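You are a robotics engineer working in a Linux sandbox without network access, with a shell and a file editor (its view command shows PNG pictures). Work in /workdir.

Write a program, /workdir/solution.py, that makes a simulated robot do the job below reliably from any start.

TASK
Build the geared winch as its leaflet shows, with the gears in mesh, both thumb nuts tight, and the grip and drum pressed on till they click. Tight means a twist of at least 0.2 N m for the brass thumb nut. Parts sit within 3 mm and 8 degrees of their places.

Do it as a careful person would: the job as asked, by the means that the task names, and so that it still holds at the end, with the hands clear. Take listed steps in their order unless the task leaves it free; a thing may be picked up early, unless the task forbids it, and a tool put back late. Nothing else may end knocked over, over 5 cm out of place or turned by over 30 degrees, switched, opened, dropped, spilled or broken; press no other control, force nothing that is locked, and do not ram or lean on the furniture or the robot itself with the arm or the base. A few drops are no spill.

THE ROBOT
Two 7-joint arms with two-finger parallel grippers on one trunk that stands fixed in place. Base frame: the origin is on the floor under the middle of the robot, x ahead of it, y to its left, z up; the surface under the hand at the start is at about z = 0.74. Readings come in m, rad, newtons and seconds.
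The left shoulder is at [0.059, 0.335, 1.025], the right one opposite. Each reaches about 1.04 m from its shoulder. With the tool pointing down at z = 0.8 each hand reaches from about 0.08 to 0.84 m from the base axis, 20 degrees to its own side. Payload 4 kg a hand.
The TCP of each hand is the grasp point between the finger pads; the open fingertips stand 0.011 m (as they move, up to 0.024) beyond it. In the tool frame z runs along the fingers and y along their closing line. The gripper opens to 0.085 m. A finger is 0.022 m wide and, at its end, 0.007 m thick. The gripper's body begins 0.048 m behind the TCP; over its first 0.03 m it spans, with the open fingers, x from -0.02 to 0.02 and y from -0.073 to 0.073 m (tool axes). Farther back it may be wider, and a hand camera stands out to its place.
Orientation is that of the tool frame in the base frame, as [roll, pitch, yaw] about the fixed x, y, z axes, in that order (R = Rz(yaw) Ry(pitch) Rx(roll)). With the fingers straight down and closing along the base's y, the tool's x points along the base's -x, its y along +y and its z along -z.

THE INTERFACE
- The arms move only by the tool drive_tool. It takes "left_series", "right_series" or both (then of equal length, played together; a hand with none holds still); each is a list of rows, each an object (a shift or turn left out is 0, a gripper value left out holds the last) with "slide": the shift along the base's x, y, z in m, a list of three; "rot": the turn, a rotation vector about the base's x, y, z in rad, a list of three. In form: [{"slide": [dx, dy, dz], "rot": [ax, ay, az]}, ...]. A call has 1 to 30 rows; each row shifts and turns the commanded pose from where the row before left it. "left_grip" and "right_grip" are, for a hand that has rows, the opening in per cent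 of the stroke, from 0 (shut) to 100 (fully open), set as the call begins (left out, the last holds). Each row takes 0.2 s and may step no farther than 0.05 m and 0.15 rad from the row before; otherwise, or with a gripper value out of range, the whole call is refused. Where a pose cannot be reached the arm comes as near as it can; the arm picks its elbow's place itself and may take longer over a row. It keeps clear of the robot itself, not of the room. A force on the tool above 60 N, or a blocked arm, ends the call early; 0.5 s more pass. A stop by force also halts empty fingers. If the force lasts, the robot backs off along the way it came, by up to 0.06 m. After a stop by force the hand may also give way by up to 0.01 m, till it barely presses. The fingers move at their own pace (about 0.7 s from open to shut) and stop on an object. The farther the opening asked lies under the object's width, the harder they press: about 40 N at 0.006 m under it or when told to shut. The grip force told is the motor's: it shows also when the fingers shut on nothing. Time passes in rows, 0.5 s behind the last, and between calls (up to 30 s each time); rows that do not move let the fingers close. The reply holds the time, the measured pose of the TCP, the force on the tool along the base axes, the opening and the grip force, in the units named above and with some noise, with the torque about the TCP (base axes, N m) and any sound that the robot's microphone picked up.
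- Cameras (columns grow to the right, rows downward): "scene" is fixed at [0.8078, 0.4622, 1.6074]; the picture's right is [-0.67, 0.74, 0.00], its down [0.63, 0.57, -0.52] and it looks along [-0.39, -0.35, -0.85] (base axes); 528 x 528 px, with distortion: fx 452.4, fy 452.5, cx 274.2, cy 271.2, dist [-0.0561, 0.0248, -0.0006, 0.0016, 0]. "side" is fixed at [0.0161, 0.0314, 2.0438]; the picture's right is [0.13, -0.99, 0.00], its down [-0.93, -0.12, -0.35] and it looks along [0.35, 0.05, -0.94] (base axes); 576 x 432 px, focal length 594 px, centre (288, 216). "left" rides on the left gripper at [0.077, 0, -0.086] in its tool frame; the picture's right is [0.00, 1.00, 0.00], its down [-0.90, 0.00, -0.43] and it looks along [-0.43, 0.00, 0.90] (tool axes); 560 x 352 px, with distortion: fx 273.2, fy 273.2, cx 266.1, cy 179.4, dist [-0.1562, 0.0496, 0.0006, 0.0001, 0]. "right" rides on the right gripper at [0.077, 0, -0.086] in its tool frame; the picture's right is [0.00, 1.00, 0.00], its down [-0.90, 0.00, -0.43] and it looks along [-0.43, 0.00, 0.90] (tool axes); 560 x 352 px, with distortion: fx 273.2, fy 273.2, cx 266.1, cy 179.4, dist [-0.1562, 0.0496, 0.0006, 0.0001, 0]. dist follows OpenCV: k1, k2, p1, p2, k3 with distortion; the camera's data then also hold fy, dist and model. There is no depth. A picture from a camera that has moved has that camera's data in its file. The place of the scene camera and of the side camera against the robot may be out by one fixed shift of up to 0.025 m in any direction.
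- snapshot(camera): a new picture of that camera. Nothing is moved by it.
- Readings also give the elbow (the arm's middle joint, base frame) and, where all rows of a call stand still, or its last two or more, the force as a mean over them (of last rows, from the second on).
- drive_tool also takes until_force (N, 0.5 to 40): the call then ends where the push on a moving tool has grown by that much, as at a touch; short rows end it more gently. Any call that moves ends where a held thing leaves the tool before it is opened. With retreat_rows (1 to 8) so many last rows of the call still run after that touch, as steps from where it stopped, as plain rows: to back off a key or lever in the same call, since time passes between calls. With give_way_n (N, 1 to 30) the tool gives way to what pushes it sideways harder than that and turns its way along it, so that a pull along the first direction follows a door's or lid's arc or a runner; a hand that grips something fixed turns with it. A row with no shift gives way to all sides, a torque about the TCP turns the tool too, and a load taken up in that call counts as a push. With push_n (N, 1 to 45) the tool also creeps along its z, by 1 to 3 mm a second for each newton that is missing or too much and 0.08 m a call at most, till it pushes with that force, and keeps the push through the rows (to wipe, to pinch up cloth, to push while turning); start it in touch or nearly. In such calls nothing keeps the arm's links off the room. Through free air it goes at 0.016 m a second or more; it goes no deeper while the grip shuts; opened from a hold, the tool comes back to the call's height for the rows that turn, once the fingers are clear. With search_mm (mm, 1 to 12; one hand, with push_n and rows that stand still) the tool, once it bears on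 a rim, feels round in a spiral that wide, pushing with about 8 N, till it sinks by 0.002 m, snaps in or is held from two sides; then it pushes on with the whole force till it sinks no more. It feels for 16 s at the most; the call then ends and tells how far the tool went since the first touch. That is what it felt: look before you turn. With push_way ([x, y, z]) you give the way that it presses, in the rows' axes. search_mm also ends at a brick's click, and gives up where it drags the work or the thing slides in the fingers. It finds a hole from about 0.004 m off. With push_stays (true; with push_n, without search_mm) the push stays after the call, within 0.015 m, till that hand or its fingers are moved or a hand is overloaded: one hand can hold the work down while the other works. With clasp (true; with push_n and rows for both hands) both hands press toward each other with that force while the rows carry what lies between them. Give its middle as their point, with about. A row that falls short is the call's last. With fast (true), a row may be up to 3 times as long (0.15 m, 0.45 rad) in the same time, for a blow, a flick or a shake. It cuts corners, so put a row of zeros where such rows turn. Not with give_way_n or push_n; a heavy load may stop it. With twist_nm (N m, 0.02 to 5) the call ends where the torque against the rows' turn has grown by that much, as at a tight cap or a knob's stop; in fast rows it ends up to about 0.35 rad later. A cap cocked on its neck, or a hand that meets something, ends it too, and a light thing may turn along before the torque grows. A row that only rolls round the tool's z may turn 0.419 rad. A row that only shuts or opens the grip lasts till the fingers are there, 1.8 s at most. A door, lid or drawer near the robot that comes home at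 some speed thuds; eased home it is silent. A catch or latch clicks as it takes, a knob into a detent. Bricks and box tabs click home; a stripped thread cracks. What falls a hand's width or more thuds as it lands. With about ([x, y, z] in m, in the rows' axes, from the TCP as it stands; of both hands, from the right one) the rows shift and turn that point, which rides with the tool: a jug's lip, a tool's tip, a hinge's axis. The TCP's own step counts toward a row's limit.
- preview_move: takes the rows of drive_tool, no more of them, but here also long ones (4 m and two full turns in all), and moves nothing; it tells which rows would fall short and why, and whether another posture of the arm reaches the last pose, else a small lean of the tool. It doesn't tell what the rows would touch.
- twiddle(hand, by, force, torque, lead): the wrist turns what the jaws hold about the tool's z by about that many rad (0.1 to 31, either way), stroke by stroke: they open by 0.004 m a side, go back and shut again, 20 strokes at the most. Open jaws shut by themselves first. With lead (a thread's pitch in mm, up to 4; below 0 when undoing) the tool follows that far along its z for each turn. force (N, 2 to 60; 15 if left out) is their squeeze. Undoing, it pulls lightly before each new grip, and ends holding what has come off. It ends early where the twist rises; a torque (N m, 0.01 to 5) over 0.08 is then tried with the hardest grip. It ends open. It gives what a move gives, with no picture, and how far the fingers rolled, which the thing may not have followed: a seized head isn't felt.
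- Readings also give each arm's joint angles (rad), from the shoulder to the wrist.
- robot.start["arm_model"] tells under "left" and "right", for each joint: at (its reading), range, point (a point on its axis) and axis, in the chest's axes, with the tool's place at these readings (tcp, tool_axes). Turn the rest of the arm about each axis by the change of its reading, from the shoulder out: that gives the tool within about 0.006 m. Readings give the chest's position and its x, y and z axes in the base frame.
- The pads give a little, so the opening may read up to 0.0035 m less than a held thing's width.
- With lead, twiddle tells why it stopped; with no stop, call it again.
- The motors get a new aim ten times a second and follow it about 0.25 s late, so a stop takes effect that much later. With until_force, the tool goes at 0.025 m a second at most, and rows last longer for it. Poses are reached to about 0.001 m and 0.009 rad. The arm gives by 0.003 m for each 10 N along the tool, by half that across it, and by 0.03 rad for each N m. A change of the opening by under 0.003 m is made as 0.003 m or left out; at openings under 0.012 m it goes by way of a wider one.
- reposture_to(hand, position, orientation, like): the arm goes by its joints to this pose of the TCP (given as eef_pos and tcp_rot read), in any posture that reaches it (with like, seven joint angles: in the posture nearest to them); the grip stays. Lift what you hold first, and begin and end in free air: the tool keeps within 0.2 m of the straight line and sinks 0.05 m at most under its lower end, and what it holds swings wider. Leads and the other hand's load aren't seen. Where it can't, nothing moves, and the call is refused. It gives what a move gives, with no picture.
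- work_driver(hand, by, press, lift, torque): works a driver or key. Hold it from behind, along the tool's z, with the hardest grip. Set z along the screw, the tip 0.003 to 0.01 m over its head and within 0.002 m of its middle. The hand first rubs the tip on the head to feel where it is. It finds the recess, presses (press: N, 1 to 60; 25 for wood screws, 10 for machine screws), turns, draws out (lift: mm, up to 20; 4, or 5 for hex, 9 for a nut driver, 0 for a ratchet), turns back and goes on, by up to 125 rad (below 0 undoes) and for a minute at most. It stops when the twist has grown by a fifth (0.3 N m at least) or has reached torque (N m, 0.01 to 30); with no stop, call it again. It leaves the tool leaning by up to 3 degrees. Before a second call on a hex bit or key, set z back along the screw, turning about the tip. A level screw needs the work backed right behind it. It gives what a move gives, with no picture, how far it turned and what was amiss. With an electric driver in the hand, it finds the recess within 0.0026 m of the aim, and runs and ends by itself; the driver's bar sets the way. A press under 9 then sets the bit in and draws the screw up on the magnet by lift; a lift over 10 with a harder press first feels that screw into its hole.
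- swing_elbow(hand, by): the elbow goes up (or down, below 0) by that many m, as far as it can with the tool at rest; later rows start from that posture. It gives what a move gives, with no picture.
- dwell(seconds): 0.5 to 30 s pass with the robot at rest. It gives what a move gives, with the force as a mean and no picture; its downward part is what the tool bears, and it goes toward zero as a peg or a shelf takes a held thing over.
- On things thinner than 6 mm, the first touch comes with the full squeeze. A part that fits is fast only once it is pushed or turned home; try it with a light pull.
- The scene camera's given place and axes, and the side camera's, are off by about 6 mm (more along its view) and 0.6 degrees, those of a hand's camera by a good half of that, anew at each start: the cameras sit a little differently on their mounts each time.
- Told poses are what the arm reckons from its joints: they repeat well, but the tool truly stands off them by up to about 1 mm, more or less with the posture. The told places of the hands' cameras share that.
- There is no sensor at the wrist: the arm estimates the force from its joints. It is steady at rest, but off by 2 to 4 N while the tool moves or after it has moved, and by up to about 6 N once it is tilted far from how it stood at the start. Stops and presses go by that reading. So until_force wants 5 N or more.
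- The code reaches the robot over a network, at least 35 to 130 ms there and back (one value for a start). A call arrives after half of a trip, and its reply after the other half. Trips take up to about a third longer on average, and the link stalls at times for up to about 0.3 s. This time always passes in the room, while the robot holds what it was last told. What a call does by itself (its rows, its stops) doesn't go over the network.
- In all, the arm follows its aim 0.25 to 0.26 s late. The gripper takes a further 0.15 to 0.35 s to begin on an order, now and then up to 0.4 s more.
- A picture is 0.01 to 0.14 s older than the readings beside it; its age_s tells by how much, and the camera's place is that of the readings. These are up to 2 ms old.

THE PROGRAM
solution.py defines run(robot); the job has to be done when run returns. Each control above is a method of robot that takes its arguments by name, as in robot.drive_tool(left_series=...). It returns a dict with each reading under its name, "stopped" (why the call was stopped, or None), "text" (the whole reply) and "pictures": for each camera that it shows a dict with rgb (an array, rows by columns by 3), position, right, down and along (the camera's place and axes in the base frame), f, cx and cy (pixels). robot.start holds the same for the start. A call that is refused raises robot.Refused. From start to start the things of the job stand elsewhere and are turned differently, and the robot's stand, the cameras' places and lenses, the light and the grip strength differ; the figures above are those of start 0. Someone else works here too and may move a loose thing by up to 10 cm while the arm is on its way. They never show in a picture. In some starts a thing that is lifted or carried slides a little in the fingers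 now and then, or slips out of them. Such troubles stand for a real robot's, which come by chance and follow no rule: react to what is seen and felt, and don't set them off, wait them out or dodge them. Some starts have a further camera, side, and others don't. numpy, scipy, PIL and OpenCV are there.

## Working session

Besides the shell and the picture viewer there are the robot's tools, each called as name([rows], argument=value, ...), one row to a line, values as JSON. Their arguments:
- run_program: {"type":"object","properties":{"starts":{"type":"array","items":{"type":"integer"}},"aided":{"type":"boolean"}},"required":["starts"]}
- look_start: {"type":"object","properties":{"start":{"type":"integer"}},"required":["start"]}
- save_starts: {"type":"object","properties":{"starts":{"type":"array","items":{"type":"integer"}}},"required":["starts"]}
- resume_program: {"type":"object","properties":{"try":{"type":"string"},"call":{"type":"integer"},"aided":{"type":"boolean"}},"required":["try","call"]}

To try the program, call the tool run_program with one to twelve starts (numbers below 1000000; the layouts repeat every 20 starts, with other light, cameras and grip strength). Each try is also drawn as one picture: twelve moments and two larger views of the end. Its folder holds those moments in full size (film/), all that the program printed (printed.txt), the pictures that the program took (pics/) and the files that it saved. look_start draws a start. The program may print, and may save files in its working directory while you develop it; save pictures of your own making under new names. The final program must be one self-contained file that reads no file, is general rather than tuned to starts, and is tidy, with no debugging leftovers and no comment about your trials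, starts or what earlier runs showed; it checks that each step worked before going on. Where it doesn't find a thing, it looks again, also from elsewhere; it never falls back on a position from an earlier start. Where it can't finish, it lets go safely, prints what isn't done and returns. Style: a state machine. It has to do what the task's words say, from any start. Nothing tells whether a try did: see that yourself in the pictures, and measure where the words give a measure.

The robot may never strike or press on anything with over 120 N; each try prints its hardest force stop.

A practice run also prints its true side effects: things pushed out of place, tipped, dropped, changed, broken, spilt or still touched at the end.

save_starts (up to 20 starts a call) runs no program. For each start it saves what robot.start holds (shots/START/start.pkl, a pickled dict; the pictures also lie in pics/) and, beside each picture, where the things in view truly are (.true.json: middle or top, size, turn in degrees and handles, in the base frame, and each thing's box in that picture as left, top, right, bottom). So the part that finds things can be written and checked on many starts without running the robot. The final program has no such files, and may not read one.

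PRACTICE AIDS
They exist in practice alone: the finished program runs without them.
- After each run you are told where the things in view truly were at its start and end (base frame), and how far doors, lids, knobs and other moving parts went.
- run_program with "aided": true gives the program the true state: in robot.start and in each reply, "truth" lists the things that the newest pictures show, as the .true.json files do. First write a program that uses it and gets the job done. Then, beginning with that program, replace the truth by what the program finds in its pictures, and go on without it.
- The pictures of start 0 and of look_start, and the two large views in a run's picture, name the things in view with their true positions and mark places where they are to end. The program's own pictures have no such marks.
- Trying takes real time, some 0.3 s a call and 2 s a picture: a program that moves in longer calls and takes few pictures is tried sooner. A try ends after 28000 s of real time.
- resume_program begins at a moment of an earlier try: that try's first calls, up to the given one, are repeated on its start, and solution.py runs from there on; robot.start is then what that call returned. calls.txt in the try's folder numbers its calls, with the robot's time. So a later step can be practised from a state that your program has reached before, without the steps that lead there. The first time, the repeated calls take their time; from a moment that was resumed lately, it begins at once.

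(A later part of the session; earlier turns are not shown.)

View /workdir/v/a.png

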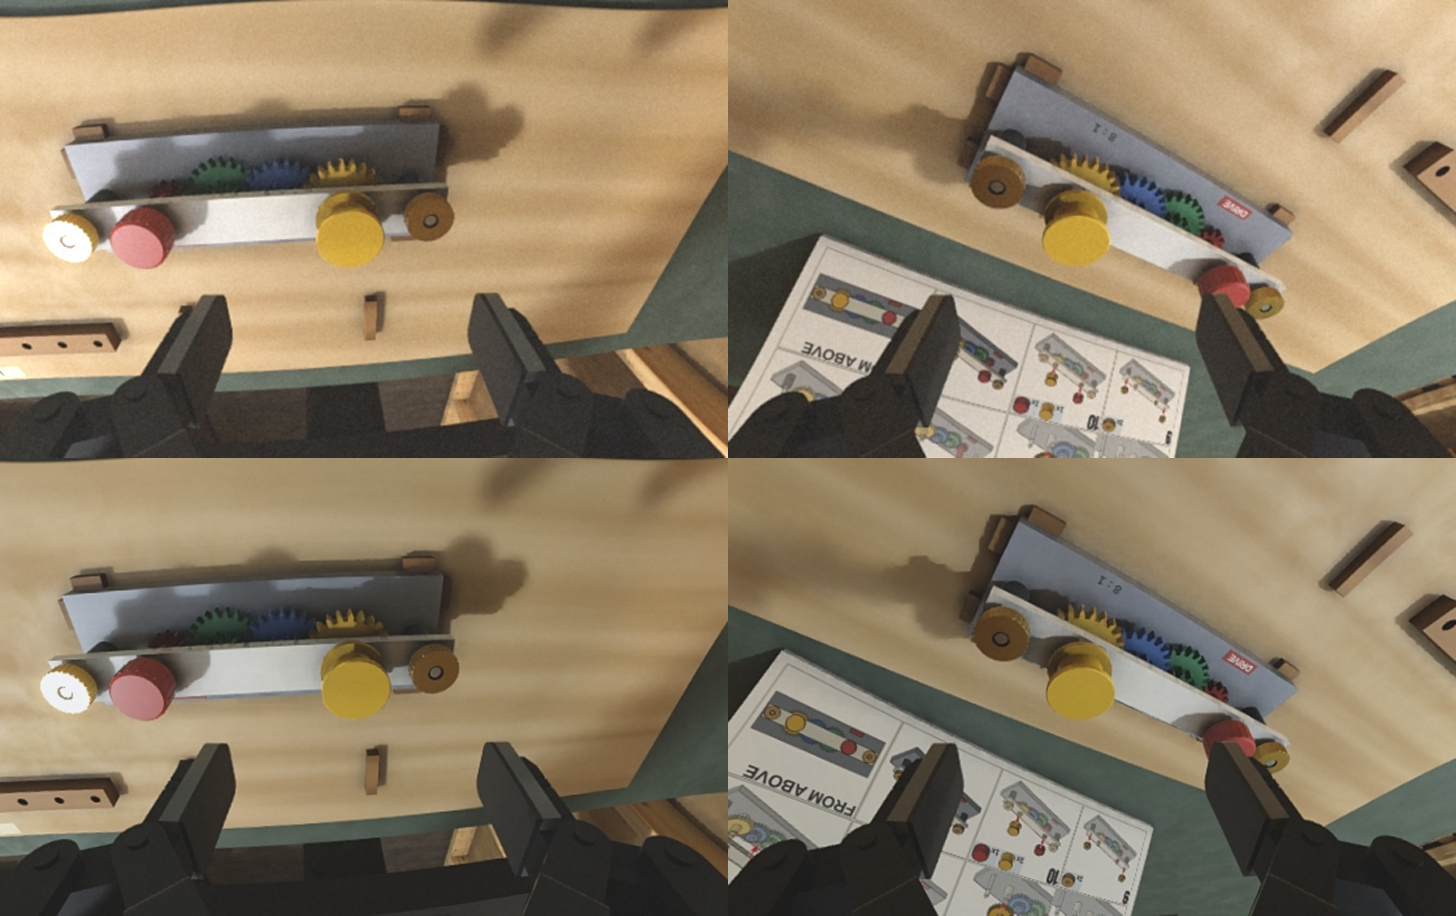

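```bash
cd /workdir; cat src/30_solid.py src/40_kit.py src/42_plate.py
```

```text
# ---------------------------------------------------------------- shapes, and fitting them to pictures

def circle(radius, z, count, centre=(0.0, 0.0)):
    """Points and tangents of a level circle."""
    angle = (np.arange(count) + 0.5) * 2 * np.pi / count
    cos, sin, one = np.cos(angle), np.sin(angle), np.ones(count)
    return np.c_[centre[0] + radius * cos, centre[1] + radius * sin, z * one], np.c_[-sin, cos, 0 * one]


def line(start, end, count):
    start, end = np.array(start, float), np.array(end, float)
    return start + np.outer((np.arange(count) + 0.5) / count, end - start), np.tile(unit(end - start), (count, 1))


def joined(pieces):
    return tuple(np.concatenate(column) for column in zip(*pieces))


def tooth_outline(radius, z, teeth):
    """Points and tangents on the flanks and tips of a gear; a pinion has a tooth on its x axis, a wheel a gap."""
    tooth = np.array([[-3.0, -1.62, 1, 0.05], [-1.1, -1.1, 1, 0.45], [0, 0, 0, 1], [-1.1, 1.1, -1, 0.45],
                      [-3.0, 1.62, -1, 0.05]])
    points = np.c_[radius + tooth[:, 0] * MM, tooth[:, 1] * MM, np.full(5, z)]
    tangents = np.array([unit([a, b, 0]) for a, b in tooth[:, 2:]])
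    spins = [turn(UP * 2 * np.pi * (k + 0.5 * (teeth > 12)) / teeth) for k in range(teeth)]
    return joined((points @ spin.T, tangents @ spin.T) for spin in spins)


class Solid:
    """A round part: discs (bottom, top, radius, teeth) in mm, stacked on the z axis from its foot."""

    def __init__(self, discs, bore=0.0, blind=False):
        self.discs = [(low * MM, high * MM, radius * MM, teeth) for low, high, radius, teeth in discs]
        self.height = self.discs[-1][1]
        self.radius = max(disc[2] for disc in self.discs)
        self.teeth = min((disc[3] for disc in self.discs if disc[3]), default=0)
        rims = [circle(radius, z, int(14 + 2 * radius / MM))
                for low, high, radius, teeth in self.discs if not teeth for z in (low, high)]
        rims += [circle(bore * MM, z, 24) for z in ([0.0] if blind else [0.0, self.height]) if bore]
        self.rims = [joined(rims + [tooth_outline(disc[2], disc[face], disc[3]) for disc in self.discs if disc[3]])
                     for face in (0, 1)]
        self.lumps = [np.concatenate([circle(radius - MM * bool(teeth), z, 24)[0] for z in (low, high)])
                      for low, high, radius, teeth in self.discs]
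        self.hull = np.concatenate(self.lumps)
        self.blocks = [box_mm((0, 0), (0, 0), (low, high), radius) for low, high, radius, _ in discs]

    def attitudes(self, step):
        """Ways to stand, lean and lie, about `step` apart."""
        for tilt in np.arange(0, np.pi + 1e-6, step):
            count = max(1, round(2 * np.pi * np.sin(tilt) / step))
            for bearing in np.arange(count) * 2 * np.pi / count:
                yield turn(tilt * np.array([np.cos(bearing), np.sin(bearing), 0]))

    def hides(self, points, eye):
        """Which of the points the part itself covers, seen from the eye."""
        way = eye - points
        way[:, 2] += 1e-9
        hidden = np.zeros(len(points), bool)
        nearest = -(points[:, :2] * way[:, :2]).sum(1) / ((way[:, :2] ** 2).sum(1) + 1e-12)
        for low, high, radius, teeth in self.discs:
            ends = np.sort([(z - points[:, 2]) / way[:, 2] for z in (low + 0.05 * MM, high - 0.05 * MM)], axis=0)
            at = np.clip(nearest, np.maximum(ends[0], 0), ends[1])
            gap = np.linalg.norm(points[:, :2] + at[:, None] * way[:, :2], axis=1)
            hidden |= (ends[1] > 0) & (gap < radius - (0.5 if teeth else 0.02) * MM)
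        return hidden

    def contour(self, eye):
        """Points and tangents of the edges that an eye in the part's axes sees."""
        pieces = [self.rims[int(eye[2] > 0)]]
        bearing, distance = np.arctan2(eye[1], eye[0]), np.hypot(eye[0], eye[1])
        for low, high, radius, teeth in self.discs:
            if not teeth and distance > 1.5 * radius:
                count = int((high - low) * distance / np.linalg.norm(eye) / (1.3 * MM))
                for angle in bearing + np.array([-1, 1]) * np.arccos(radius / distance) if count else ():
                    side = radius * np.array([np.cos(angle), np.sin(angle), 0])
                    pieces.append(line(side + UP * low, side + UP * high, count))
        points, tangents = joined(pieces)
        seen = ~self.hides(points, eye)
        return points[seen], tangents[seen]


class Slab:
    """A flat bar with round holes (y, radius) along its middle, in mm; its top lies at z = `top`."""

    teeth = 1

    def __init__(self, width, length, thickness, top, holes=()):
        self.half, self.height, self.radius = np.array([width, length]) * MM / 2, top * MM, width * MM / 2
        self.holes = np.array([[0, y, top] for y, _ in holes]) * MM
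        corners = np.array([[1, 1, 2], [-1, 1, 2], [-1, -1, 2], [1, -1, 2]]) * [width, length, top] * MM / 2
        sides = [line(a, b, int(np.linalg.norm(a - b) / (5 * MM))) for a, b in zip(corners, np.roll(corners, 1, 0))]
        self.edges = joined([circle(radius * MM, top * MM, 32, (0, y * MM)) for y, radius in holes] + sides)
        self.hull = np.concatenate([self.edges[0], self.edges[0] - UP * thickness * MM])
        self.lumps = [np.concatenate([corners, corners - UP * thickness * MM])]
        self.blocks = [box_mm((-width / 2, width / 2), (-length / 2, length / 2), (top - thickness, top))]

    def contour(self, eye):
        return self.edges


class Hole:
    teeth = 1

    def __init__(self, radius):
        self.edges = circle(radius * MM, 0.0, 32)

    def contour(self, eye):
        return self.edges


class Group:
    """Shapes that are fixed to one another, as (shape, pose) pairs."""

    teeth = 1

    def __init__(self, members):
        self.members = members

    def contour(self, eye):
        pieces = [(pose, *shape.contour(pose.inverse().apply(eye))) for shape, pose in self.members]
        return joined((pose.apply(points), tangents @ pose.rot.T) for pose, points, tangents in pieces)


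def doubled(normals):
    """Cosine and sine of twice each normal's direction, as in a view's edges."""
    return np.c_[normals[:, 0] ** 2 - normals[:, 1] ** 2, 2 * normals[:, 0] * normals[:, 1]]


def edges_in(view, shape, pose):
    """The shape's visible edge points in the room, their pixels and their normals in the picture."""
    points, tangents = shape.contour(pose.inverse().apply(view.pos))
    points = pose.apply(points)
    pixels = view.project(points)
    along = view.project(points + tangents @ pose.rot.T * 0.2 * MM) - pixels
    normals = along[:, ::-1] * [1, -1] / (np.linalg.norm(along, axis=1, keepdims=True) + 1e-9)
    seen = view.inside(pixels)
    return points[seen], pixels[seen], normals[seen]


def pixel_slopes(view, points):
    """How each point's pixel moves per metre along the base axes."""
    steps = np.eye(3) * 0.1 * MM
    return np.stack([view.project(points + s) - view.project(points - s) for s in steps], -1) / (0.2 * MM)


def nearest_edges(view, pixels, normals, reach):
    """Offset along each normal to the likeliest edge within reach (pixels), and how clear it is (0 to 1)."""
    offsets = np.arange(-reach - 1, reach + 1.01, 0.5)
    across = pixels[:, None] + normals[:, None] * offsets[:, None]
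    colours = view.sample(view.smooth, across)
    slope = np.linalg.norm(colours[:, 2:] - colours[:, :-2], axis=-1)
    before, here, after = slope[:, :-2], slope[:, 1:-1], slope[:, 2:]
    brightness = colours[:, 2:-2].mean(-1)
    clear = clearness(here, brightness) * view.sample(view.trust, across[:, 2:-2]) * ((here >= before) & (here >= after))
    best = (np.sqrt(here / (brightness + 40)) * clear * np.exp(-0.5 * (offsets[2:-2] / (0.6 * reach)) ** 2)).argmax(1)
    pick = (np.arange(len(best)), best)
    bend = np.minimum(before[pick] - 2 * here[pick] + after[pick], -1e-6)
    return offsets[2:-2][best] + np.clip(0.25 * (before[pick] - after[pick]) / bend, -0.3, 0.3), clear[pick]


def fit(shape, views, pose, slack, reaches=(3, 2, 2, 1.5, 1.5, 1.5)):
    """Move a pose until the shape's edges lie on the pictures' edges; returns it with the share that do.

    slack: how far it may stray, as shifts along and turns about the base axes.
    """
    moved, match = np.zeros(6), 0.0
    for reach in reaches:
        rows, offsets, clear = [], [], []
        for view in views:
            points, pixels, normals = edges_in(view, shape, pose)
            if len(points):
                pull = np.einsum("ni,nij->nj", normals, pixel_slopes(view, points))
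                rows.append(np.c_[pull, np.cross(points - pose.pos, pull)])
                for column, values in zip((offsets, clear), nearest_edges(view, pixels, normals, reach)):
                    column.append(values)
        if not rows:
            return pose, 0.0
        rows, offsets, clear = map(np.concatenate, (rows, offsets, clear))
        stiffness = np.diag(1 / np.asarray(slack, float) ** 2)
        if not shape.teeth:
            stiffness[3:, 3:] += 1e4 * np.outer(pose.axis, pose.axis)
        step = np.zeros(6)
        for _ in range(4):
            miss = offsets - rows @ step
            weight = clear / (1 + (miss / (0.3 * reach)) ** 2) ** 2
            step = np.linalg.solve(rows.T @ (rows * weight[:, None]) + stiffness,
                                   rows.T @ (weight * offsets) - stiffness @ moved)
        moved += step
        pose = Pose(pose.pos + step[:3], turn(step[3:]) @ pose.rot)
        match = np.mean(clear * np.exp(-0.5 * ((offsets - rows @ step) / 0.6) ** 2))
    return pose, match


# ---------------------------------------------------------------- the kit
# Its axes: the origin is the middle of the plate's top, and y runs to the DRIVE end.

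TABLE_Z = 0.74
BOARD_Z = TABLE_Z + 9 * MM
PLATE_Z = BOARD_Z + 14 * MM
AXLE_Y = (54.9, 18.3, -18.3, -54.9)
STUD_Y = (100.0, -100.0)
PLATE = Slab(80, 232, 14, 0, [(y, 4.1) for y in AXLE_Y])
PLATE_HOLE = Hole(4.1)
STUD = Solid([(0, 47, 4, 0)])
DRIVE_LABEL = np.array([-33.5, 55.0, 0]) * MM
BOARD = Slab(310, 760, 9, 0)
BOARD_ON_PLATE = at_mm(-45, 0, -14)
RACK_SLOTS = [at_mm(-135, y, -14) for y in (164, 198, 232, 266)]
RACK_DEPTH = 13 * MM
RACKED_AXLE = Solid([(13, 37.2, 4, 0), (37.2, 38, 3.3, 0)])  # what shows of it
BRIDGE_REST = at_mm(-130, 0, -5)
SURFACES = [
    box_mm((-235, 700), (-900, 900), (-120, -23)),  # table
    box_mm((-200, 110), (-380, 380), (-60, -14)),  # board
    box_mm((-41, 41), (-117, 117), (-60, 0)),  # plate
]
FIXTURES = [
    box_mm((-149, -121), (149, 281), (-60, -1)),  # the axles' rack
    *(box_mm((-154, -106), (y - 6, y + 6), (-60, -5)) for y in (-75, 75)),  # the bridge's rests
    *(box_mm((-48, 48), (y - 11, y + 11), (-60, -4)) for y in (-100, 100)),  # the plate's cleats
    box_mm((-36, 36), (-124, 124), (-60, -4)),
    *(box_mm((0, 0), (y, y), (0, 48), 4) for y in STUD_Y),
]
WALL = box_mm((-900, 900), (-900, -620), (-60, 900))
LITTER = box_mm((-235, 700), (-900, 900), (-120, 37))  # as high as a loose part can stand
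LEAFLET = Block(Pose(rot=turn([0, 30 * DEG, 0])) @ at_mm(85, 0, 150), np.array([85, 212, 165]) * MM)
LEAFLET_UNKNOWN = box_mm((125, 400), (-600, 600), (-60, 250))


@dataclass(frozen=True)
class Waist:
    """Where a part may be held: its width and heights in mm, and the ways round it (degrees) that jaws may close.

    aside: how far from the part's axis (mm) the hand stands, along the jaws' faces.
    """
    width: float
    low: float
    high: float
    ways: range = range(0, 360, 15)
    aside: float = 0.0


@dataclass(frozen=True, eq=False)
class Kind:
    name: str
    colour: str
    shape: object
    waists: list
    reversible: bool = False


WHEEL_RIM = Waist(51.1, 0, 8)


def plain_ring(name, colour, height, radius, bore):
    return Kind(name, colour, Solid([(0, height, radius, 0)], bore), [Waist(2 * radius, 0, height)], True)


def double_gear(colour):
    return Kind(colour + " double gear", colour, Solid([(0, 8, 25.7, 24), (8, 17, 13.9, 12)], 4.3),
                [Waist(26.9, 8, 17, range(15, 360, 30)), WHEEL_RIM])


AXLE = plain_ring("axle", "steel", 38, 4, 0)
SHORT_SPACER = plain_ring("short spacer", "white", 9, 7.75, 4.3)
TALL_SPACER = plain_ring("tall spacer", "white", 18, 7.75, 4.3)
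PILLAR = plain_ring("pillar", "black", 29, 8.75, 4.3)
GREEN_GEAR, BLUE_GEAR = double_gear("green"), double_gear("blue")
PINION = Kind("red pinion", "red", Solid([(0, 8, 13.9, 12), (8, 40, 7, 0), (40, 50, 5, 0)], 4.3, True),
              [Waist(14, 8, 39)])
OUTPUT_GEAR = Kind("yellow output gear", "yellow", Solid([(0, 8, 25.7, 24), (8, 22, 7, 0), (22, 32, 5, 0)], 4.3, True),
                   [Waist(14, 8, 21), WHEEL_RIM])
BRIDGE = Kind("bridge", "white", Slab(28, 226, 7, 7, [(100, 4.55), (54.9, 7.6), (-54.9, 7.6), (-100, 4.55)]),
              [Waist(28, 0, 7, range(90, 360, 180), aside) for aside in (0, 30, 55, 95)])
NUT = Kind("thumb nut", "brass", Solid([(0, 4, 8, 0), (4, 13, 12.75, 0)], 4.0), [Waist(25.5, 4, 13)])
GRIP = Kind("red grip", "red", Solid([(0, 14.8, 14.8, 0), (14.8, 16, 13.6, 0)], 5.2, True), [Waist(29.6, 1, 15)])
DRUM = Kind("drum", "yellow", Solid([(0, 3, 16.8, 0), (3, 19, 11.5, 0), (19, 22, 16.8, 0)], 5.2, True),
            [Waist(33.6, 0, 22)])
LOOK_ALIKES = [(SHORT_SPACER, TALL_SPACER), (PINION, GRIP), (OUTPUT_GEAR, DRUM, NUT)]


@dataclass(frozen=True, eq=False)
class Step:
    """A part's place on the plate (mm): the heights of its foot where it meets its peg, rests and is home."""
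    kind: Kind
    y: float
    entry: float
    rest: float
    home: float
    meshes: bool = False
    fastening: str = ""


STEPS = [
    *(Step(AXLE, y, 0, -11, -11) for y in AXLE_Y),
    Step(SHORT_SPACER, AXLE_Y[2], 27, 0, 0),
    Step(TALL_SPACER, AXLE_Y[3], 27, 0, 0),
    Step(PINION, AXLE_Y[0], 27, 0, 0),
    Step(GREEN_GEAR, AXLE_Y[1], 27, 0, 0, meshes=True),
    Step(BLUE_GEAR, AXLE_Y[2], 27, 9, 9, meshes=True),
    Step(OUTPUT_GEAR, AXLE_Y[3], 27, 18, 18, meshes=True),
    *(Step(PILLAR, y, 48, 0, 0) for y in STUD_Y),
    Step(BRIDGE, 0, 50, 29, 29),
    *(Step(NUT, y, 48, 43, 36, fastening="screw") for y in STUD_Y),
    Step(GRIP, AXLE_Y[0], 50, 43, 42, fastening="press"),
    Step(DRUM, AXLE_Y[3], 50, 43, 42, fastening="press"),
]


@dataclass(eq=False)
class Part:
    kind: Kind
    pose: Pose

    @property
    def middle(self):
        return self.pose.apply(UP * self.kind.shape.height / 2)

    def distance(self, point):
        return np.linalg.norm((self.middle - point)[:2])

    @property
    def flipped(self):
        """Its pose if it were turned end for end."""
        return self.pose @ Pose(UP * self.kind.shape.height, turn([np.pi, 0, 0]))

    @property
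    def hull(self):
        return self.pose.apply(self.kind.shape.hull)

    @property
    def blocks(self):
        return [block.placed(self.pose) for block in self.kind.shape.blocks]


# ---------------------------------------------------------------- finding the plate and the camera mounts

def hole_likeness(view, grid):
    """On a grid of 1 mm: how much darker an 8 mm spot is than all that lies round it."""
    pixels = view.project(grid)
    grey = view.sample(view.smooth.mean(2), pixels) + 10
    ring = np.zeros((17, 17), np.uint8)
    cv2.circle(ring, (8, 8), 8, 1)
    spot = cv2.GaussianBlur(grey, (0, 0), 1.8)
    return (1 - spot / cv2.erode(cv2.GaussianBlur(grey, (0, 0), 1.0), ring)) * view.inside(pixels, 8)


def hole_in(view, face):
    """How clearly a hole shows at the origin of a face."""
    return hole_likeness(view, level_grid(face, 12 * MM, 12 * MM, MM))[9:16, 9:16].max()


def hole_is_open(views, place):
    return np.mean([hole_in(view, Pose(place)) for view in views]) > 0.3


def find_plate(view):
    """The base plate's pose from its row of four holes and its DRIVE label, or None."""
    grid = level_grid(Pose([0.55, 0, PLATE_Z]), 0.35, 0.45, MM)
    likeness = hole_likeness(view, grid)
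    peaks = (likeness > 0.2) & (likeness == ndimage.maximum_filter(likeness, 9))
    spots = grid[peaks]
    span, best = (AXLE_Y[0] - AXLE_Y[-1]) * MM, (None, 0.25)
    for first, last in np.argwhere(abs(np.linalg.norm(spots[:, None] - spots, axis=-1) - span) < 5 * MM):
        row = np.linspace(spots[first], spots[last], 4)
        if np.linalg.norm(row[:, None] - spots, axis=-1).min(1).max() > 2.5 * MM:
            continue
        along = row[0] - row[-1]
        pose = Pose(row.mean(0), turn(UP * np.arctan2(-along[0], along[1])))
        labels = pose.apply([DRIVE_LABEL, -DRIVE_LABEL])
        colours = [view.sample(view.smooth, view.project(level_grid(Pose(p, pose.rot), 3 * MM, 12 * MM, MM)))
                   .mean((0, 1)) + 1 for p in labels]
        if colours[0][0] / colours[0][1] > 1.15 * colours[1][0] / colours[1][1]:
            pose, match = fit(PLATE, [view], pose, [5 * MM, 5 * MM, 10 * MM, 0.01, 0.01, 0.03], (4, 3, 3, 2, 1.5))
            best = max(best, (pose, match), key=lambda pair: pair[1])
    return best[0]


def plate_hole_pixels(view, plate):
    """{hole's index: pixel of its centre} for the plate's holes that show clearly."""
    grid = level_grid(plate, 30 * MM, 85 * MM, MM)
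    likeness = np.clip(hole_likeness(view, grid), 0, 0.4)
    votes = sum(likeness[15:46, 70 + round(y):101 + round(y)] for y in AXLE_Y)
    shift = (np.array([*np.unravel_index(votes.argmax(), votes.shape), 15]) - 15) * MM
    found = {}
    for index, hole in enumerate(plate.apply(PLATE.holes + shift)):
        pose, match = fit(PLATE_HOLE, [view], Pose(hole), [3 * MM, 3 * MM, 1e-6, 1e-6, 1e-6, 1e-6], (4, 3, 2, 2, 2))
        if match > 0.5 and view.inside(view.project(pose.pos), 12):
            found[index] = view.project(pose.pos)
    return found


def calibrate(views, plate):
    """The camera's mount and the plate's pose that explain all views, with the typical miss in pixels."""
    seen = [(view, plate_hole_pixels(view, plate)) for view in views]
    seen = [(view, holes) for view, holes in seen if len(holes) >= 3]
    if len(seen) < 5:
        return np.zeros(6), plate, np.inf

    def plate_at(x):
        return Pose([*(plate.pos[:2] + x[6:8] * MM), PLATE_Z + x[8] * MM], turn(UP * x[9] * MM) @ plate.rot)

    def misses(x):
        holes = plate_at(x).apply(PLATE.holes)
        for view in views:
            view.correct(x[:6] * MM)
        pixel = [view.project(holes[list(found)]) - list(found.values()) for view, found in seen]
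        return np.r_[np.concatenate(pixel).ravel(), x[:3] * 0.05, x[3:6] * 0.04, x[8] * 0.5]

    best = least_squares(misses, np.zeros(10))
    best = least_squares(misses, best.x, loss="soft_l1", f_scale=0.3)
    return best.x[:6] * MM, plate_at(best.x), np.sqrt(np.mean(misses(best.x)[:-7] ** 2))
```

```bash
cd /workdir; cat src/44_find.py src/46_check.py src/50_hand.py
```

```text
# ---------------------------------------------------------------- finding the parts

FAINT = 0.25  # a score up to this tells of no part
FAIR = 0.35  # a score from this on is acted upon
CLEAR = 0.6  # a score from this on needs no second look
LEANING = np.array([3 * MM, 3 * MM, 2 * MM, 0.2, 0.2, 0.2])
RESTING = np.array([3 * MM, 3 * MM, 1e-6, 1e-5, 1e-5, 0.2])


def board_grid(plate):
    """Points on the bare board."""
    grid = level_grid(plate @ BOARD_ON_PLATE, 145 * MM, 370 * MM, 5 * MM).reshape(-1, 3)
    return grid[(abs(plate.inverse().apply(grid)[:, :2]) > [50 * MM, 130 * MM]).any(1)]


def allow_for_board(view, plate):
    view.balance(board_grid(plate))
    corners = (plate @ BOARD_ON_PLATE).apply(BOARD.lumps[0][:4])
    view.discount(np.concatenate([line(a, b, 700)[0] for a, b in zip(corners, np.roll(corners, 1, 0))]))


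def mosaic(views, colour, grid):
    """The mean likeness to a colour, at the grid's points, in the views that show them."""
    total, count = np.zeros(grid.shape[:2], np.float32), np.full(grid.shape[:2], 1e-3, np.float32)
    for view in views:
        pixels = view.project(grid)
        shown = view.shows(pixels)
        total += view.sample(view.tints[colour], pixels) * shown
        count += shown
    return total / count


def white_pattern(views, frame, half_sizes, stencil, headings):
    """(score, pose) where a stencil of +1 for white and -1 for not white, in cells of 2 mm, fits best."""
    grid = level_grid(frame, *half_sizes, 2 * MM)
    white, side = mosaic(views, "white", grid), int(np.hypot(*stencil.shape)) | 1
    weights = np.where(stencil > 0, 1 / (stencil > 0).sum(), -1 / (stencil < 0).sum()).astype(np.float32)
    found, centre = [], (np.array(stencil.shape[::-1]) - 1) / 2
    for heading in headings:
        warp = cv2.getRotationMatrix2D(centre.tolist(), heading / DEG, 1.0)
        warp[:, 2] += side // 2 - centre
        score = cv2.filter2D(white, -1, cv2.warpAffine(weights, warp, (side, side)), borderType=cv2.BORDER_CONSTANT)
        at = np.unravel_index(score.argmax(), score.shape)
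        found.append((score[at], Pose(grid[at], frame.rot).spun(heading)))
    return max(found, key=lambda pair: pair[0])


def find_leaflet(views, plate):
    """The pose of the leaflet's foot (x into the leaflet), or None."""
    stencil = np.pad(np.ones((6, 210)), ((6, 0), (6, 6)), constant_values=-1)
    score, pose = white_pattern(views, plate @ at_mm(230, 0, -23), (0.13, 0.5), stencil, np.arange(-30, 31) * DEG)
    return pose if score > 0.4 else None


def blobs(kind, views, room):
    """Places where a patch of the part's colour and size stands out, clearest first; a standing axle shows its top."""
    grid = level_grid(room.plate @ at_mm(20, 0, 0), 0.25, 0.6, 2 * MM)
    grid[..., 2] = relief(room.supports(kind), grid, 0)
    size, score = 0.6 * kind.shape.radius / (2 * MM), 0
    for height in (4 * MM, kind.shape.height) if kind is AXLE else (7 * MM,):
        likeness = mosaic(views, kind.colour, grid + UP * height)
        score = np.maximum(score, cv2.GaussianBlur(likeness, (0, 0), size) - cv2.GaussianBlur(likeness, (0, 0), 2.2 * size))
    peaks = (score > 0.06) & (score == ndimage.maximum_filter(score, 9))
    return grid[peaks][np.argsort(-score[peaks])] + UP * 7 * MM


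def agreement(view, kind, pose, shifts):
    """How well the picture's colours and edges agree with the part, for each shift of its pose."""
    middle = Part(kind, pose).middle
    moves = view.project(middle + shifts) - view.project(middle)
    lumps = [np.clip(view.project(pose.apply(lump)), -50, view.size + 50) for lump in kind.shape.lumps]
    corner = np.floor(np.concatenate(lumps).min(0)).astype(int) - 6
    size = np.ceil(np.concatenate(lumps).max(0)).astype(int) + 7 - corner
    body = np.zeros(size[::-1], np.uint8)
    for lump in lumps:
        cv2.fillConvexPoly(body, cv2.convexHull(np.round((lump - corner) * 16).astype(np.int32)), 1, shift=4)
    ring = cv2.dilate(body, cv2.getStructuringElement(cv2.MORPH_ELLIPSE, (9, 9))) - body
    stencil = np.zeros((*body.shape, 3), np.float32)
    stencil[..., 0] = 0.5 * (body / body.sum() - ring / ring.sum())
    _, pixels, normals = edges_in(view, kind.shape, pose)
    columns, rows = np.clip(np.round(pixels - corner).astype(int), 0, size - 1).T
    np.add.at(stencil[..., 1:], (rows, columns), doubled(normals) / max(len(pixels), 1))
    first = np.floor(moves.min(0)).astype(int)
    window = (size + np.ceil(moves.max(0)).astype(int) - first + 1).tolist()
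    cut = np.c_[np.eye(2), -(corner + first)]
    evidence = np.dstack([cv2.warpAffine(image, cut, window) for image in (view.tints[kind.colour], view.edges)])
    return view.sample(cv2.matchTemplate(evidence, stencil, cv2.TM_CCORR), moves - first)


def best_shift(kind, views, pose, shifts):
    """(score, pose) after the shift at which the part agrees best with the views."""
    score = np.mean([agreement(view, kind, pose, shifts) for view in views], axis=0)
    return score.max(), pose.shifted(shifts[score.argmax()])


def guesses(kind, views, room, near, reach, step):
    """(score, pose) for each attitude of a round part that rests within `reach` of a place, best first."""
    spread = level_grid(Pose(), reach, reach, 0.8 * MM).reshape(-1, 3)
    levels = product((room.fixed(SURFACES), room.supports(kind)), (-6 * MM, 3 * MM))
    shifts = np.unique(np.concatenate([spread + np.outer(relief(blocks, near + spread, margin) - BOARD_Z, UP)
                                       for blocks, margin in levels]), axis=0)
    found = []
    for rot in kind.shape.attitudes(step):
        if not kind.reversible or rot[2, 2] > -1e-6:
            foot = near - rot[:, 2] * kind.shape.height / 2
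            pose = Pose([*foot[:2], BOARD_Z - (kind.shape.hull @ rot[2]).min()], rot)
            found.append(best_shift(kind, views, pose, shifts))
    return sorted(found, key=lambda pair: -pair[0])


def refine(kind, views, pose, slack):
    """(score, pose) after fitting the part's edges, for a gear over all ways that its teeth may stand."""
    shape = kind.shape
    for _ in range(2 if shape.teeth > 1 else 0):
        starts = [pose.spun(k * 2 * np.pi / 96) for k in range(96 // shape.teeth)]
        pose, _ = max((fit(shape, views, start, slack, (4, 3, 2)) for start in starts), key=lambda pair: pair[1])
    pose, match = fit(shape, views, pose, slack)
    return match + 0.5 * best_shift(kind, views, pose, np.zeros((1, 3)))[0], pose


def dull_known_things(views, room):
    """Let only a lost axle glint, not the tops of the studs or of the parts that are in their places."""
    studs = [Part(AXLE, room.plate @ at_mm(0, y, 10)) for y in STUD_Y]
    parts = [part for part in room.loose if room.is_racked(part) or part.kind not in (AXLE, BRIDGE)]
    for view, part in product(views, [*studs, *parts, *room.built.values()]):
        points = part.hull
        view.dull(np.c_[points[:, :2], np.maximum(points[:, 2], points[:, 2].max() - 12 * MM)])


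def glint(view, pose):
    """How clearly (0 to 1) an axle glints: on its upper end where it stands, else all along its side."""
    heights = np.linspace(3 * MM, 35 * MM, 9) if pose.tilt > 30 * DEG else [AXLE.shape.height]
    rings = pose.apply([circle(3.5 * MM if len(heights) > 1 else MM, z, 16)[0] for z in heights])
    return np.percentile(view.sample(view.glints, view.project(rings)).max(1), 30)


def doubt(part, views, room):
    """How much less likely a part is for reaching into its support, being a built one or being steel without a glint."""
    is_built = any(other.kind is part.kind and other.distance(part.middle) < 5 * MM for other in room.built.values())
    dullness = 0.22 - 0.3 * max(glint(view, part.pose) for view in views) if part.kind is AXLE else 0
    return ramp(-clearance(room.supports(part.kind), part.hull, 0), 2 * MM, 12 * MM) + is_built + dullness


def foot_by_bore(part, views):
    """The pose of a part whose ends look alike but for the bore in its foot."""
    def bore(pose):
        return max((hole_in(view, pose) for view in views if unit(pose.pos - view.pos) @ pose.axis > 0.35), default=0.12)

    return max(part.pose, part.flipped, key=bore)


def pinpoint(kind, views, room, rough):
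    """(score, exact pose) of such a part where a rough one lies; on level ground it hardly leans."""
    supports = room.supports(kind)
    if kind is AXLE:
        dull_known_things(views, room)
    if kind is BRIDGE:
        levels = np.unique(relief(supports, rough.hull, 3 * MM))
        starts = [Pose([*rough.pose.pos[:2], z], turn(UP * rough.pose.heading)) for z in levels]
        trials = [(fit(kind.shape, views, pose, slack, (8, 6, 4, 3))[0], slack)
                  for pose in starts for slack in (RESTING, LEANING)]
    else:
        ranked = [pose for _, pose in guesses(kind, views, room, rough.middle, 14 * MM, 15 * DEG)]
        trials = [(pose, LEANING) for pose in ranked[:6]]
        for tilt in (0, np.pi / 2, np.pi):
            trials += [(pose, RESTING) for pose in ranked if abs(pose.tilt - tilt) < 0.01][:1]
    fitted, odds, lengths = [], [], []
    for start, slack in trials:
        score, pose = refine(kind, views, start, slack)
        part = Part(kind, pose)
        level = np.ptp([relief(supports, part.hull, margin) for margin in (0, 2 * MM)]) < MM
        fitted.append((score - doubt(part, views, room), pose))
        odds.append((0.2 if level else 0.08) * (slack is RESTING))
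        lengths.append(sum(len(edges_in(view, kind.shape, pose)[0]) for view in views) + 1)
    weights = np.sqrt(np.array(lengths) / max(lengths))
    score, pose = fitted[np.argmax(np.array([score - 0.4 for score, _ in fitted]) * weights + odds)]
    return score, foot_by_bore(Part(kind, pose), views) if kind in (GRIP, DRUM) else pose


def identify(rough, views, room, wanted):
    """(score, exact pose) of a part; the score is 0 where another of the wanted kinds fits the pictures better."""
    kind = rough.kind
    if room.is_racked(rough):
        taken = hole_is_open(views, rough.pose.pos + UP * RACK_DEPTH)
        return float(not taken), fit(RACKED_AXLE, views, rough.pose, RESTING)[0]
    score, pose = pinpoint(kind, views, room, rough)
    rivals = [rival for group in LOOK_ALIKES if kind in group for rival in group if rival in wanted - {kind}]
    return score * all(pinpoint(rival, views, room, rough)[0] < score + 0.1 for rival in rivals), pose


def sightings(kind, views, room):
    """(score, part) for all that may be a part of this kind in a survey, away from known things of its colour."""
    if kind is BRIDGE:
        stencil = np.pad(np.ones((14, 113)), 4, constant_values=-1)
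        frame = room.plate @ at_mm(-60, 0, 0)
        score, top = white_pattern(views, frame, (0.26, 0.4), stencil, np.arange(-90, 90, 2) * DEG)
        return [(score, Part(kind, top.shifted(-UP * 5 * MM)))]
    if kind is AXLE:
        dull_known_things(views, room)
    known = [part for part in [*room.built.values(), *room.loose] if part.kind.colour == kind.colour]
    leaflet = room.leaflet_block
    blocks = [leaflet, *(block for part in known for block in part.blocks)]
    column, found = np.outer(np.arange(-10, 50, 10), UP * MM), []
    for place in [place for place in blobs(kind, views, room) if clearance(blocks, place + column, 1) > 4 * MM][:12]:
        showing = [view for view in views if view.shows(view.project(place), 15)
                   and leaflet.distance(np.linspace(place, view.pos, 60)).min() > 0]
        showing.sort(key=lambda view: np.linalg.norm(view.pos - place))
        if showing:
            ranked = guesses(kind, showing[:3], room, place, 10 * MM, 30 * DEG)
            found.append(max(((score - doubt(Part(kind, pose), showing, room), Part(kind, pose))
                              for score, pose in ranked), key=lambda pair: pair[0]))
    return found


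def likeliest(kinds, seen):
    """One part for each of the kinds, each at a place of its own, chosen from (score, part) pairs."""
    places, best = [], {}
    for score, part in sorted(seen, key=lambda pair: -pair[0]):
        place = next((k for k, other in enumerate(places) if other.distance(part.middle) < 17 * MM), len(places))
        places += [part] * (place == len(places))
        best.setdefault((part.kind, place), (score, part))
    scores = np.array([[best.get((kind, place), [0])[0] for place in range(len(places))] for kind in kinds], ndmin=2)
    pairs = zip(*linear_sum_assignment(np.where(scores > FAINT, scores, 0), maximize=True))
    return [best[kinds[row], place][1] for row, place in pairs if scores[row, place] > FAINT]


def find_on_peg(step, views, seat, highest):
    """(score, pose) of a step's part at its seat, or up to so far above it."""
    if step.kind is AXLE:
        return float(not hole_is_open(views, seat.pos - UP * step.rest * MM)), seat
    heights = np.arange((step.home - step.rest - 1) * MM, highest, MM)
    spread = level_grid(Pose(), 0.8 * MM, 0.8 * MM, 0.8 * MM).reshape(-1, 3)
    _, pose = best_shift(step.kind, views, seat, np.concatenate([spread + UP * height for height in heights]))
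    return refine(step.kind, views, pose, np.array([0.3 * MM, 0.3 * MM, MM, 0.005, 0.005, 0.2]))


def knocked_off(views, plate, done, coming):
    """The done steps whose wheel or bridge no longer sits in its place, while it lies open and unfastened."""
    steps = [step for step in done if step.meshes and not coming.fastening or step.kind is BRIDGE and coming.kind is NUT]
    return [step for step in steps if find_on_peg(step, views, plate @ at_mm(0, step.y, step.rest), 2 * MM)[0] < FAIR]


def shifted_plate(views, plate, done):
    """Where the plate is, if it has clearly been shifted with its loose board; else None."""
    shape = Group([(PLATE, Pose()), *((STUD, at_mm(0, y, 0)) for y in STUD_Y),
                   *((step.kind.shape, at_mm(0, step.y, step.home)) for step in done if step.kind in (PILLAR, BRIDGE, NUT))])
    spread = level_grid(Pose(), 28 * MM, 28 * MM, 1.4 * MM).reshape(-1, 3)

    def votes(view, pose):
        points, _, normals = (column[::3] for column in edges_in(view, shape, pose))
        pixels = view.project(points + spread[:, None])
        return ((view.sample(view.edges, pixels) * doubled(normals)).sum(-1) * view.shows(pixels)).mean(1)

    turned = [plate.spun(angle * DEG) for angle in range(-8, 9)]
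    scores = np.array([sum(votes(view, pose) for view in views) for pose in turned])
    way, shift = np.unravel_index(scores.argmax(), scores.shape)
    found, match = fit(shape, views, turned[way].shifted(spread[shift]), RESTING)
    moved = np.linalg.norm(found.apply(PLATE.lumps[0]) - plate.apply(PLATE.lumps[0]), axis=1).max()
    return found if moved > 2.5 * MM and match > max(fit(shape, views, plate, RESTING / 30)[1] + 0.06, 0.15) else None


# ---------------------------------------------------------------- the hand, and ways to hold a part

STROKE = 85 * MM
CAMERA_ON_TOOL = np.array([77, 0, -86]) * MM


def fingertip(opening):
    """How far beyond the TCP the fingers end."""
    return np.sqrt((57.15 * MM) ** 2 - (opening / 2 - 4.9 * MM) ** 2) - 33.2 * MM


def shell(x, y, z, step):
    """Points on the faces of a box, from its (low, high) along each axis in mm."""
    ticks = [np.linspace(low, high, int(np.ceil((high - low) / step)) + 1) for low, high in (x, y, z)]
    points = np.stack(np.meshgrid(*ticks), -1).reshape(-1, 3)
    return points[((points == points.min(0)) | (points == points.max(0))).any(1)] * MM


HOUSING = np.concatenate([
    shell((-20, 20), (-73, 73), (-100, -48), 12),  # gripper's body
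    shell((30, 102), (-28, 28), (-125, -83), 12),  # camera
    shell((-58, -20), (-30, 30), (-125, -83), 12),  # box opposite the camera
    shell((-48, 48), (-48, 48), (-260, -100), 12),  # wrist
])


@lru_cache
def finger_points(narrow, wide):
    """The room that the fingers take as they go between two openings."""
    tip, inner, outer = fingertip(narrow) / MM, narrow / 2 / MM, wide / 2 / MM
    finger = np.concatenate([shell((-11, 11), (inner, outer + 7), (tip - 6, tip), 3.2),
                             shell((-11, 11), (inner, outer + 13.5), (tip - 38, tip - 6), 5.5),
                             shell((-15, 15), (inner + 7, outer + 32), (tip - 65, tip - 38), 6.5)])
    return np.concatenate([finger, finger * [1, -1, 1]])


def hand_block(tool):
    return box_mm((0, 0), (0, 0), (-400, 25), 105).placed(tool)


@dataclass(frozen=True)
class Grasp:
    """The tool's pose at a part, the waist between its jaws, the opening to come and go with, and the drawback."""
    tool: Pose
    waist: Waist
    opening: float
    cost: float

    @property
    def fingers(self):
        return finger_points(self.waist.width * MM, self.opening)


@dataclass(eq=False)
class Load(Part):
    """A held part; its pose is in the tool's axes."""
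    grasp: Grasp


def with_openings(tool, waist, cost):
    return [Grasp(tool, waist, (waist.width + play) * MM, cost + drawback) for play, drawback in ((12, 0), (7, 0.8))]


def grasps_at(shape, waist, leans, drawback):
    """Ways to hold a waist across the y axis; good ones have long contact with the pads, little lean and roomy jaws."""
    width, length = waist.width * MM, waist.high - waist.low
    tip = fingertip(width)
    contact = np.outer(np.arange(waist.low + 0.25, waist.high, 0.5), UP * MM)
    wider = [block for block in shape.blocks if block.radius > width / 2 + MM]
    for lean, side, depth in product(leans, range(-9, 10, 3), np.arange(length + 6, 2, -1.5 if length < 25 else -3)):
        rot = turn([0, lean * DEG, 0]) @ pointing_down(0)
        height = waist.high - depth if abs(lean) <= 90 else waist.low + depth
        tool = Pose(np.array([side, 0, height]) * MM - rot[:, 2] * tip, rot)
        across, _, along = tool.inverse().apply(contact).T
        touch = 0.5 * np.sum((abs(across) < 9.5 * MM) & (along < tip) & (along > tip - 28 * MM))
        if touch >= 4 and clearance(wider, tool.apply(finger_points(width, width + 12 * MM)), MM) >= MM:
            cost = drawback + 2 * ramp(touch, min(18, length), 3) ** 2 + (lean / 35) ** 2 + (side / 9) ** 2
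            yield from with_openings(tool.shifted([waist.aside * MM, 0, 0]), waist, cost)


def grasps_by_ends(shape):
    """Ways to hold a lying round part between its end faces; they serve to move it into the open."""
    waist = Waist(shape.height / MM, 0, shape.height / MM)
    rot = turn([np.pi / 2, 0, 0])
    for side, beyond in product((0, -4.5, 4.5, -9, 9), (6, 2, -1)):
        tip = np.array([side * MM, 0, 0]) + rot[:, 2] * beyond * MM + UP * shape.height / 2
        yield from with_openings(Pose(tip - rot[:, 2] * fingertip(shape.height), rot), waist, 7 + abs(side) / 9 - beyond / 6)


@lru_cache
def grasps(kind, for_seat):
    """All ways to hold a part for its seat, or else for putting it by; best first."""
    leans = range(-60, 61, 10) if for_seat or kind.reversible or kind is BRIDGE else range(-180, 180, 10)
    found = [grasp for rank, waist in enumerate(kind.waists) for grasp in grasps_at(kind.shape, waist, leans, 3 * rank)]
    if not for_seat and kind is not BRIDGE:
        found += grasps_by_ends(kind.shape)
    return sorted(found, key=lambda grasp: grasp.cost)
```

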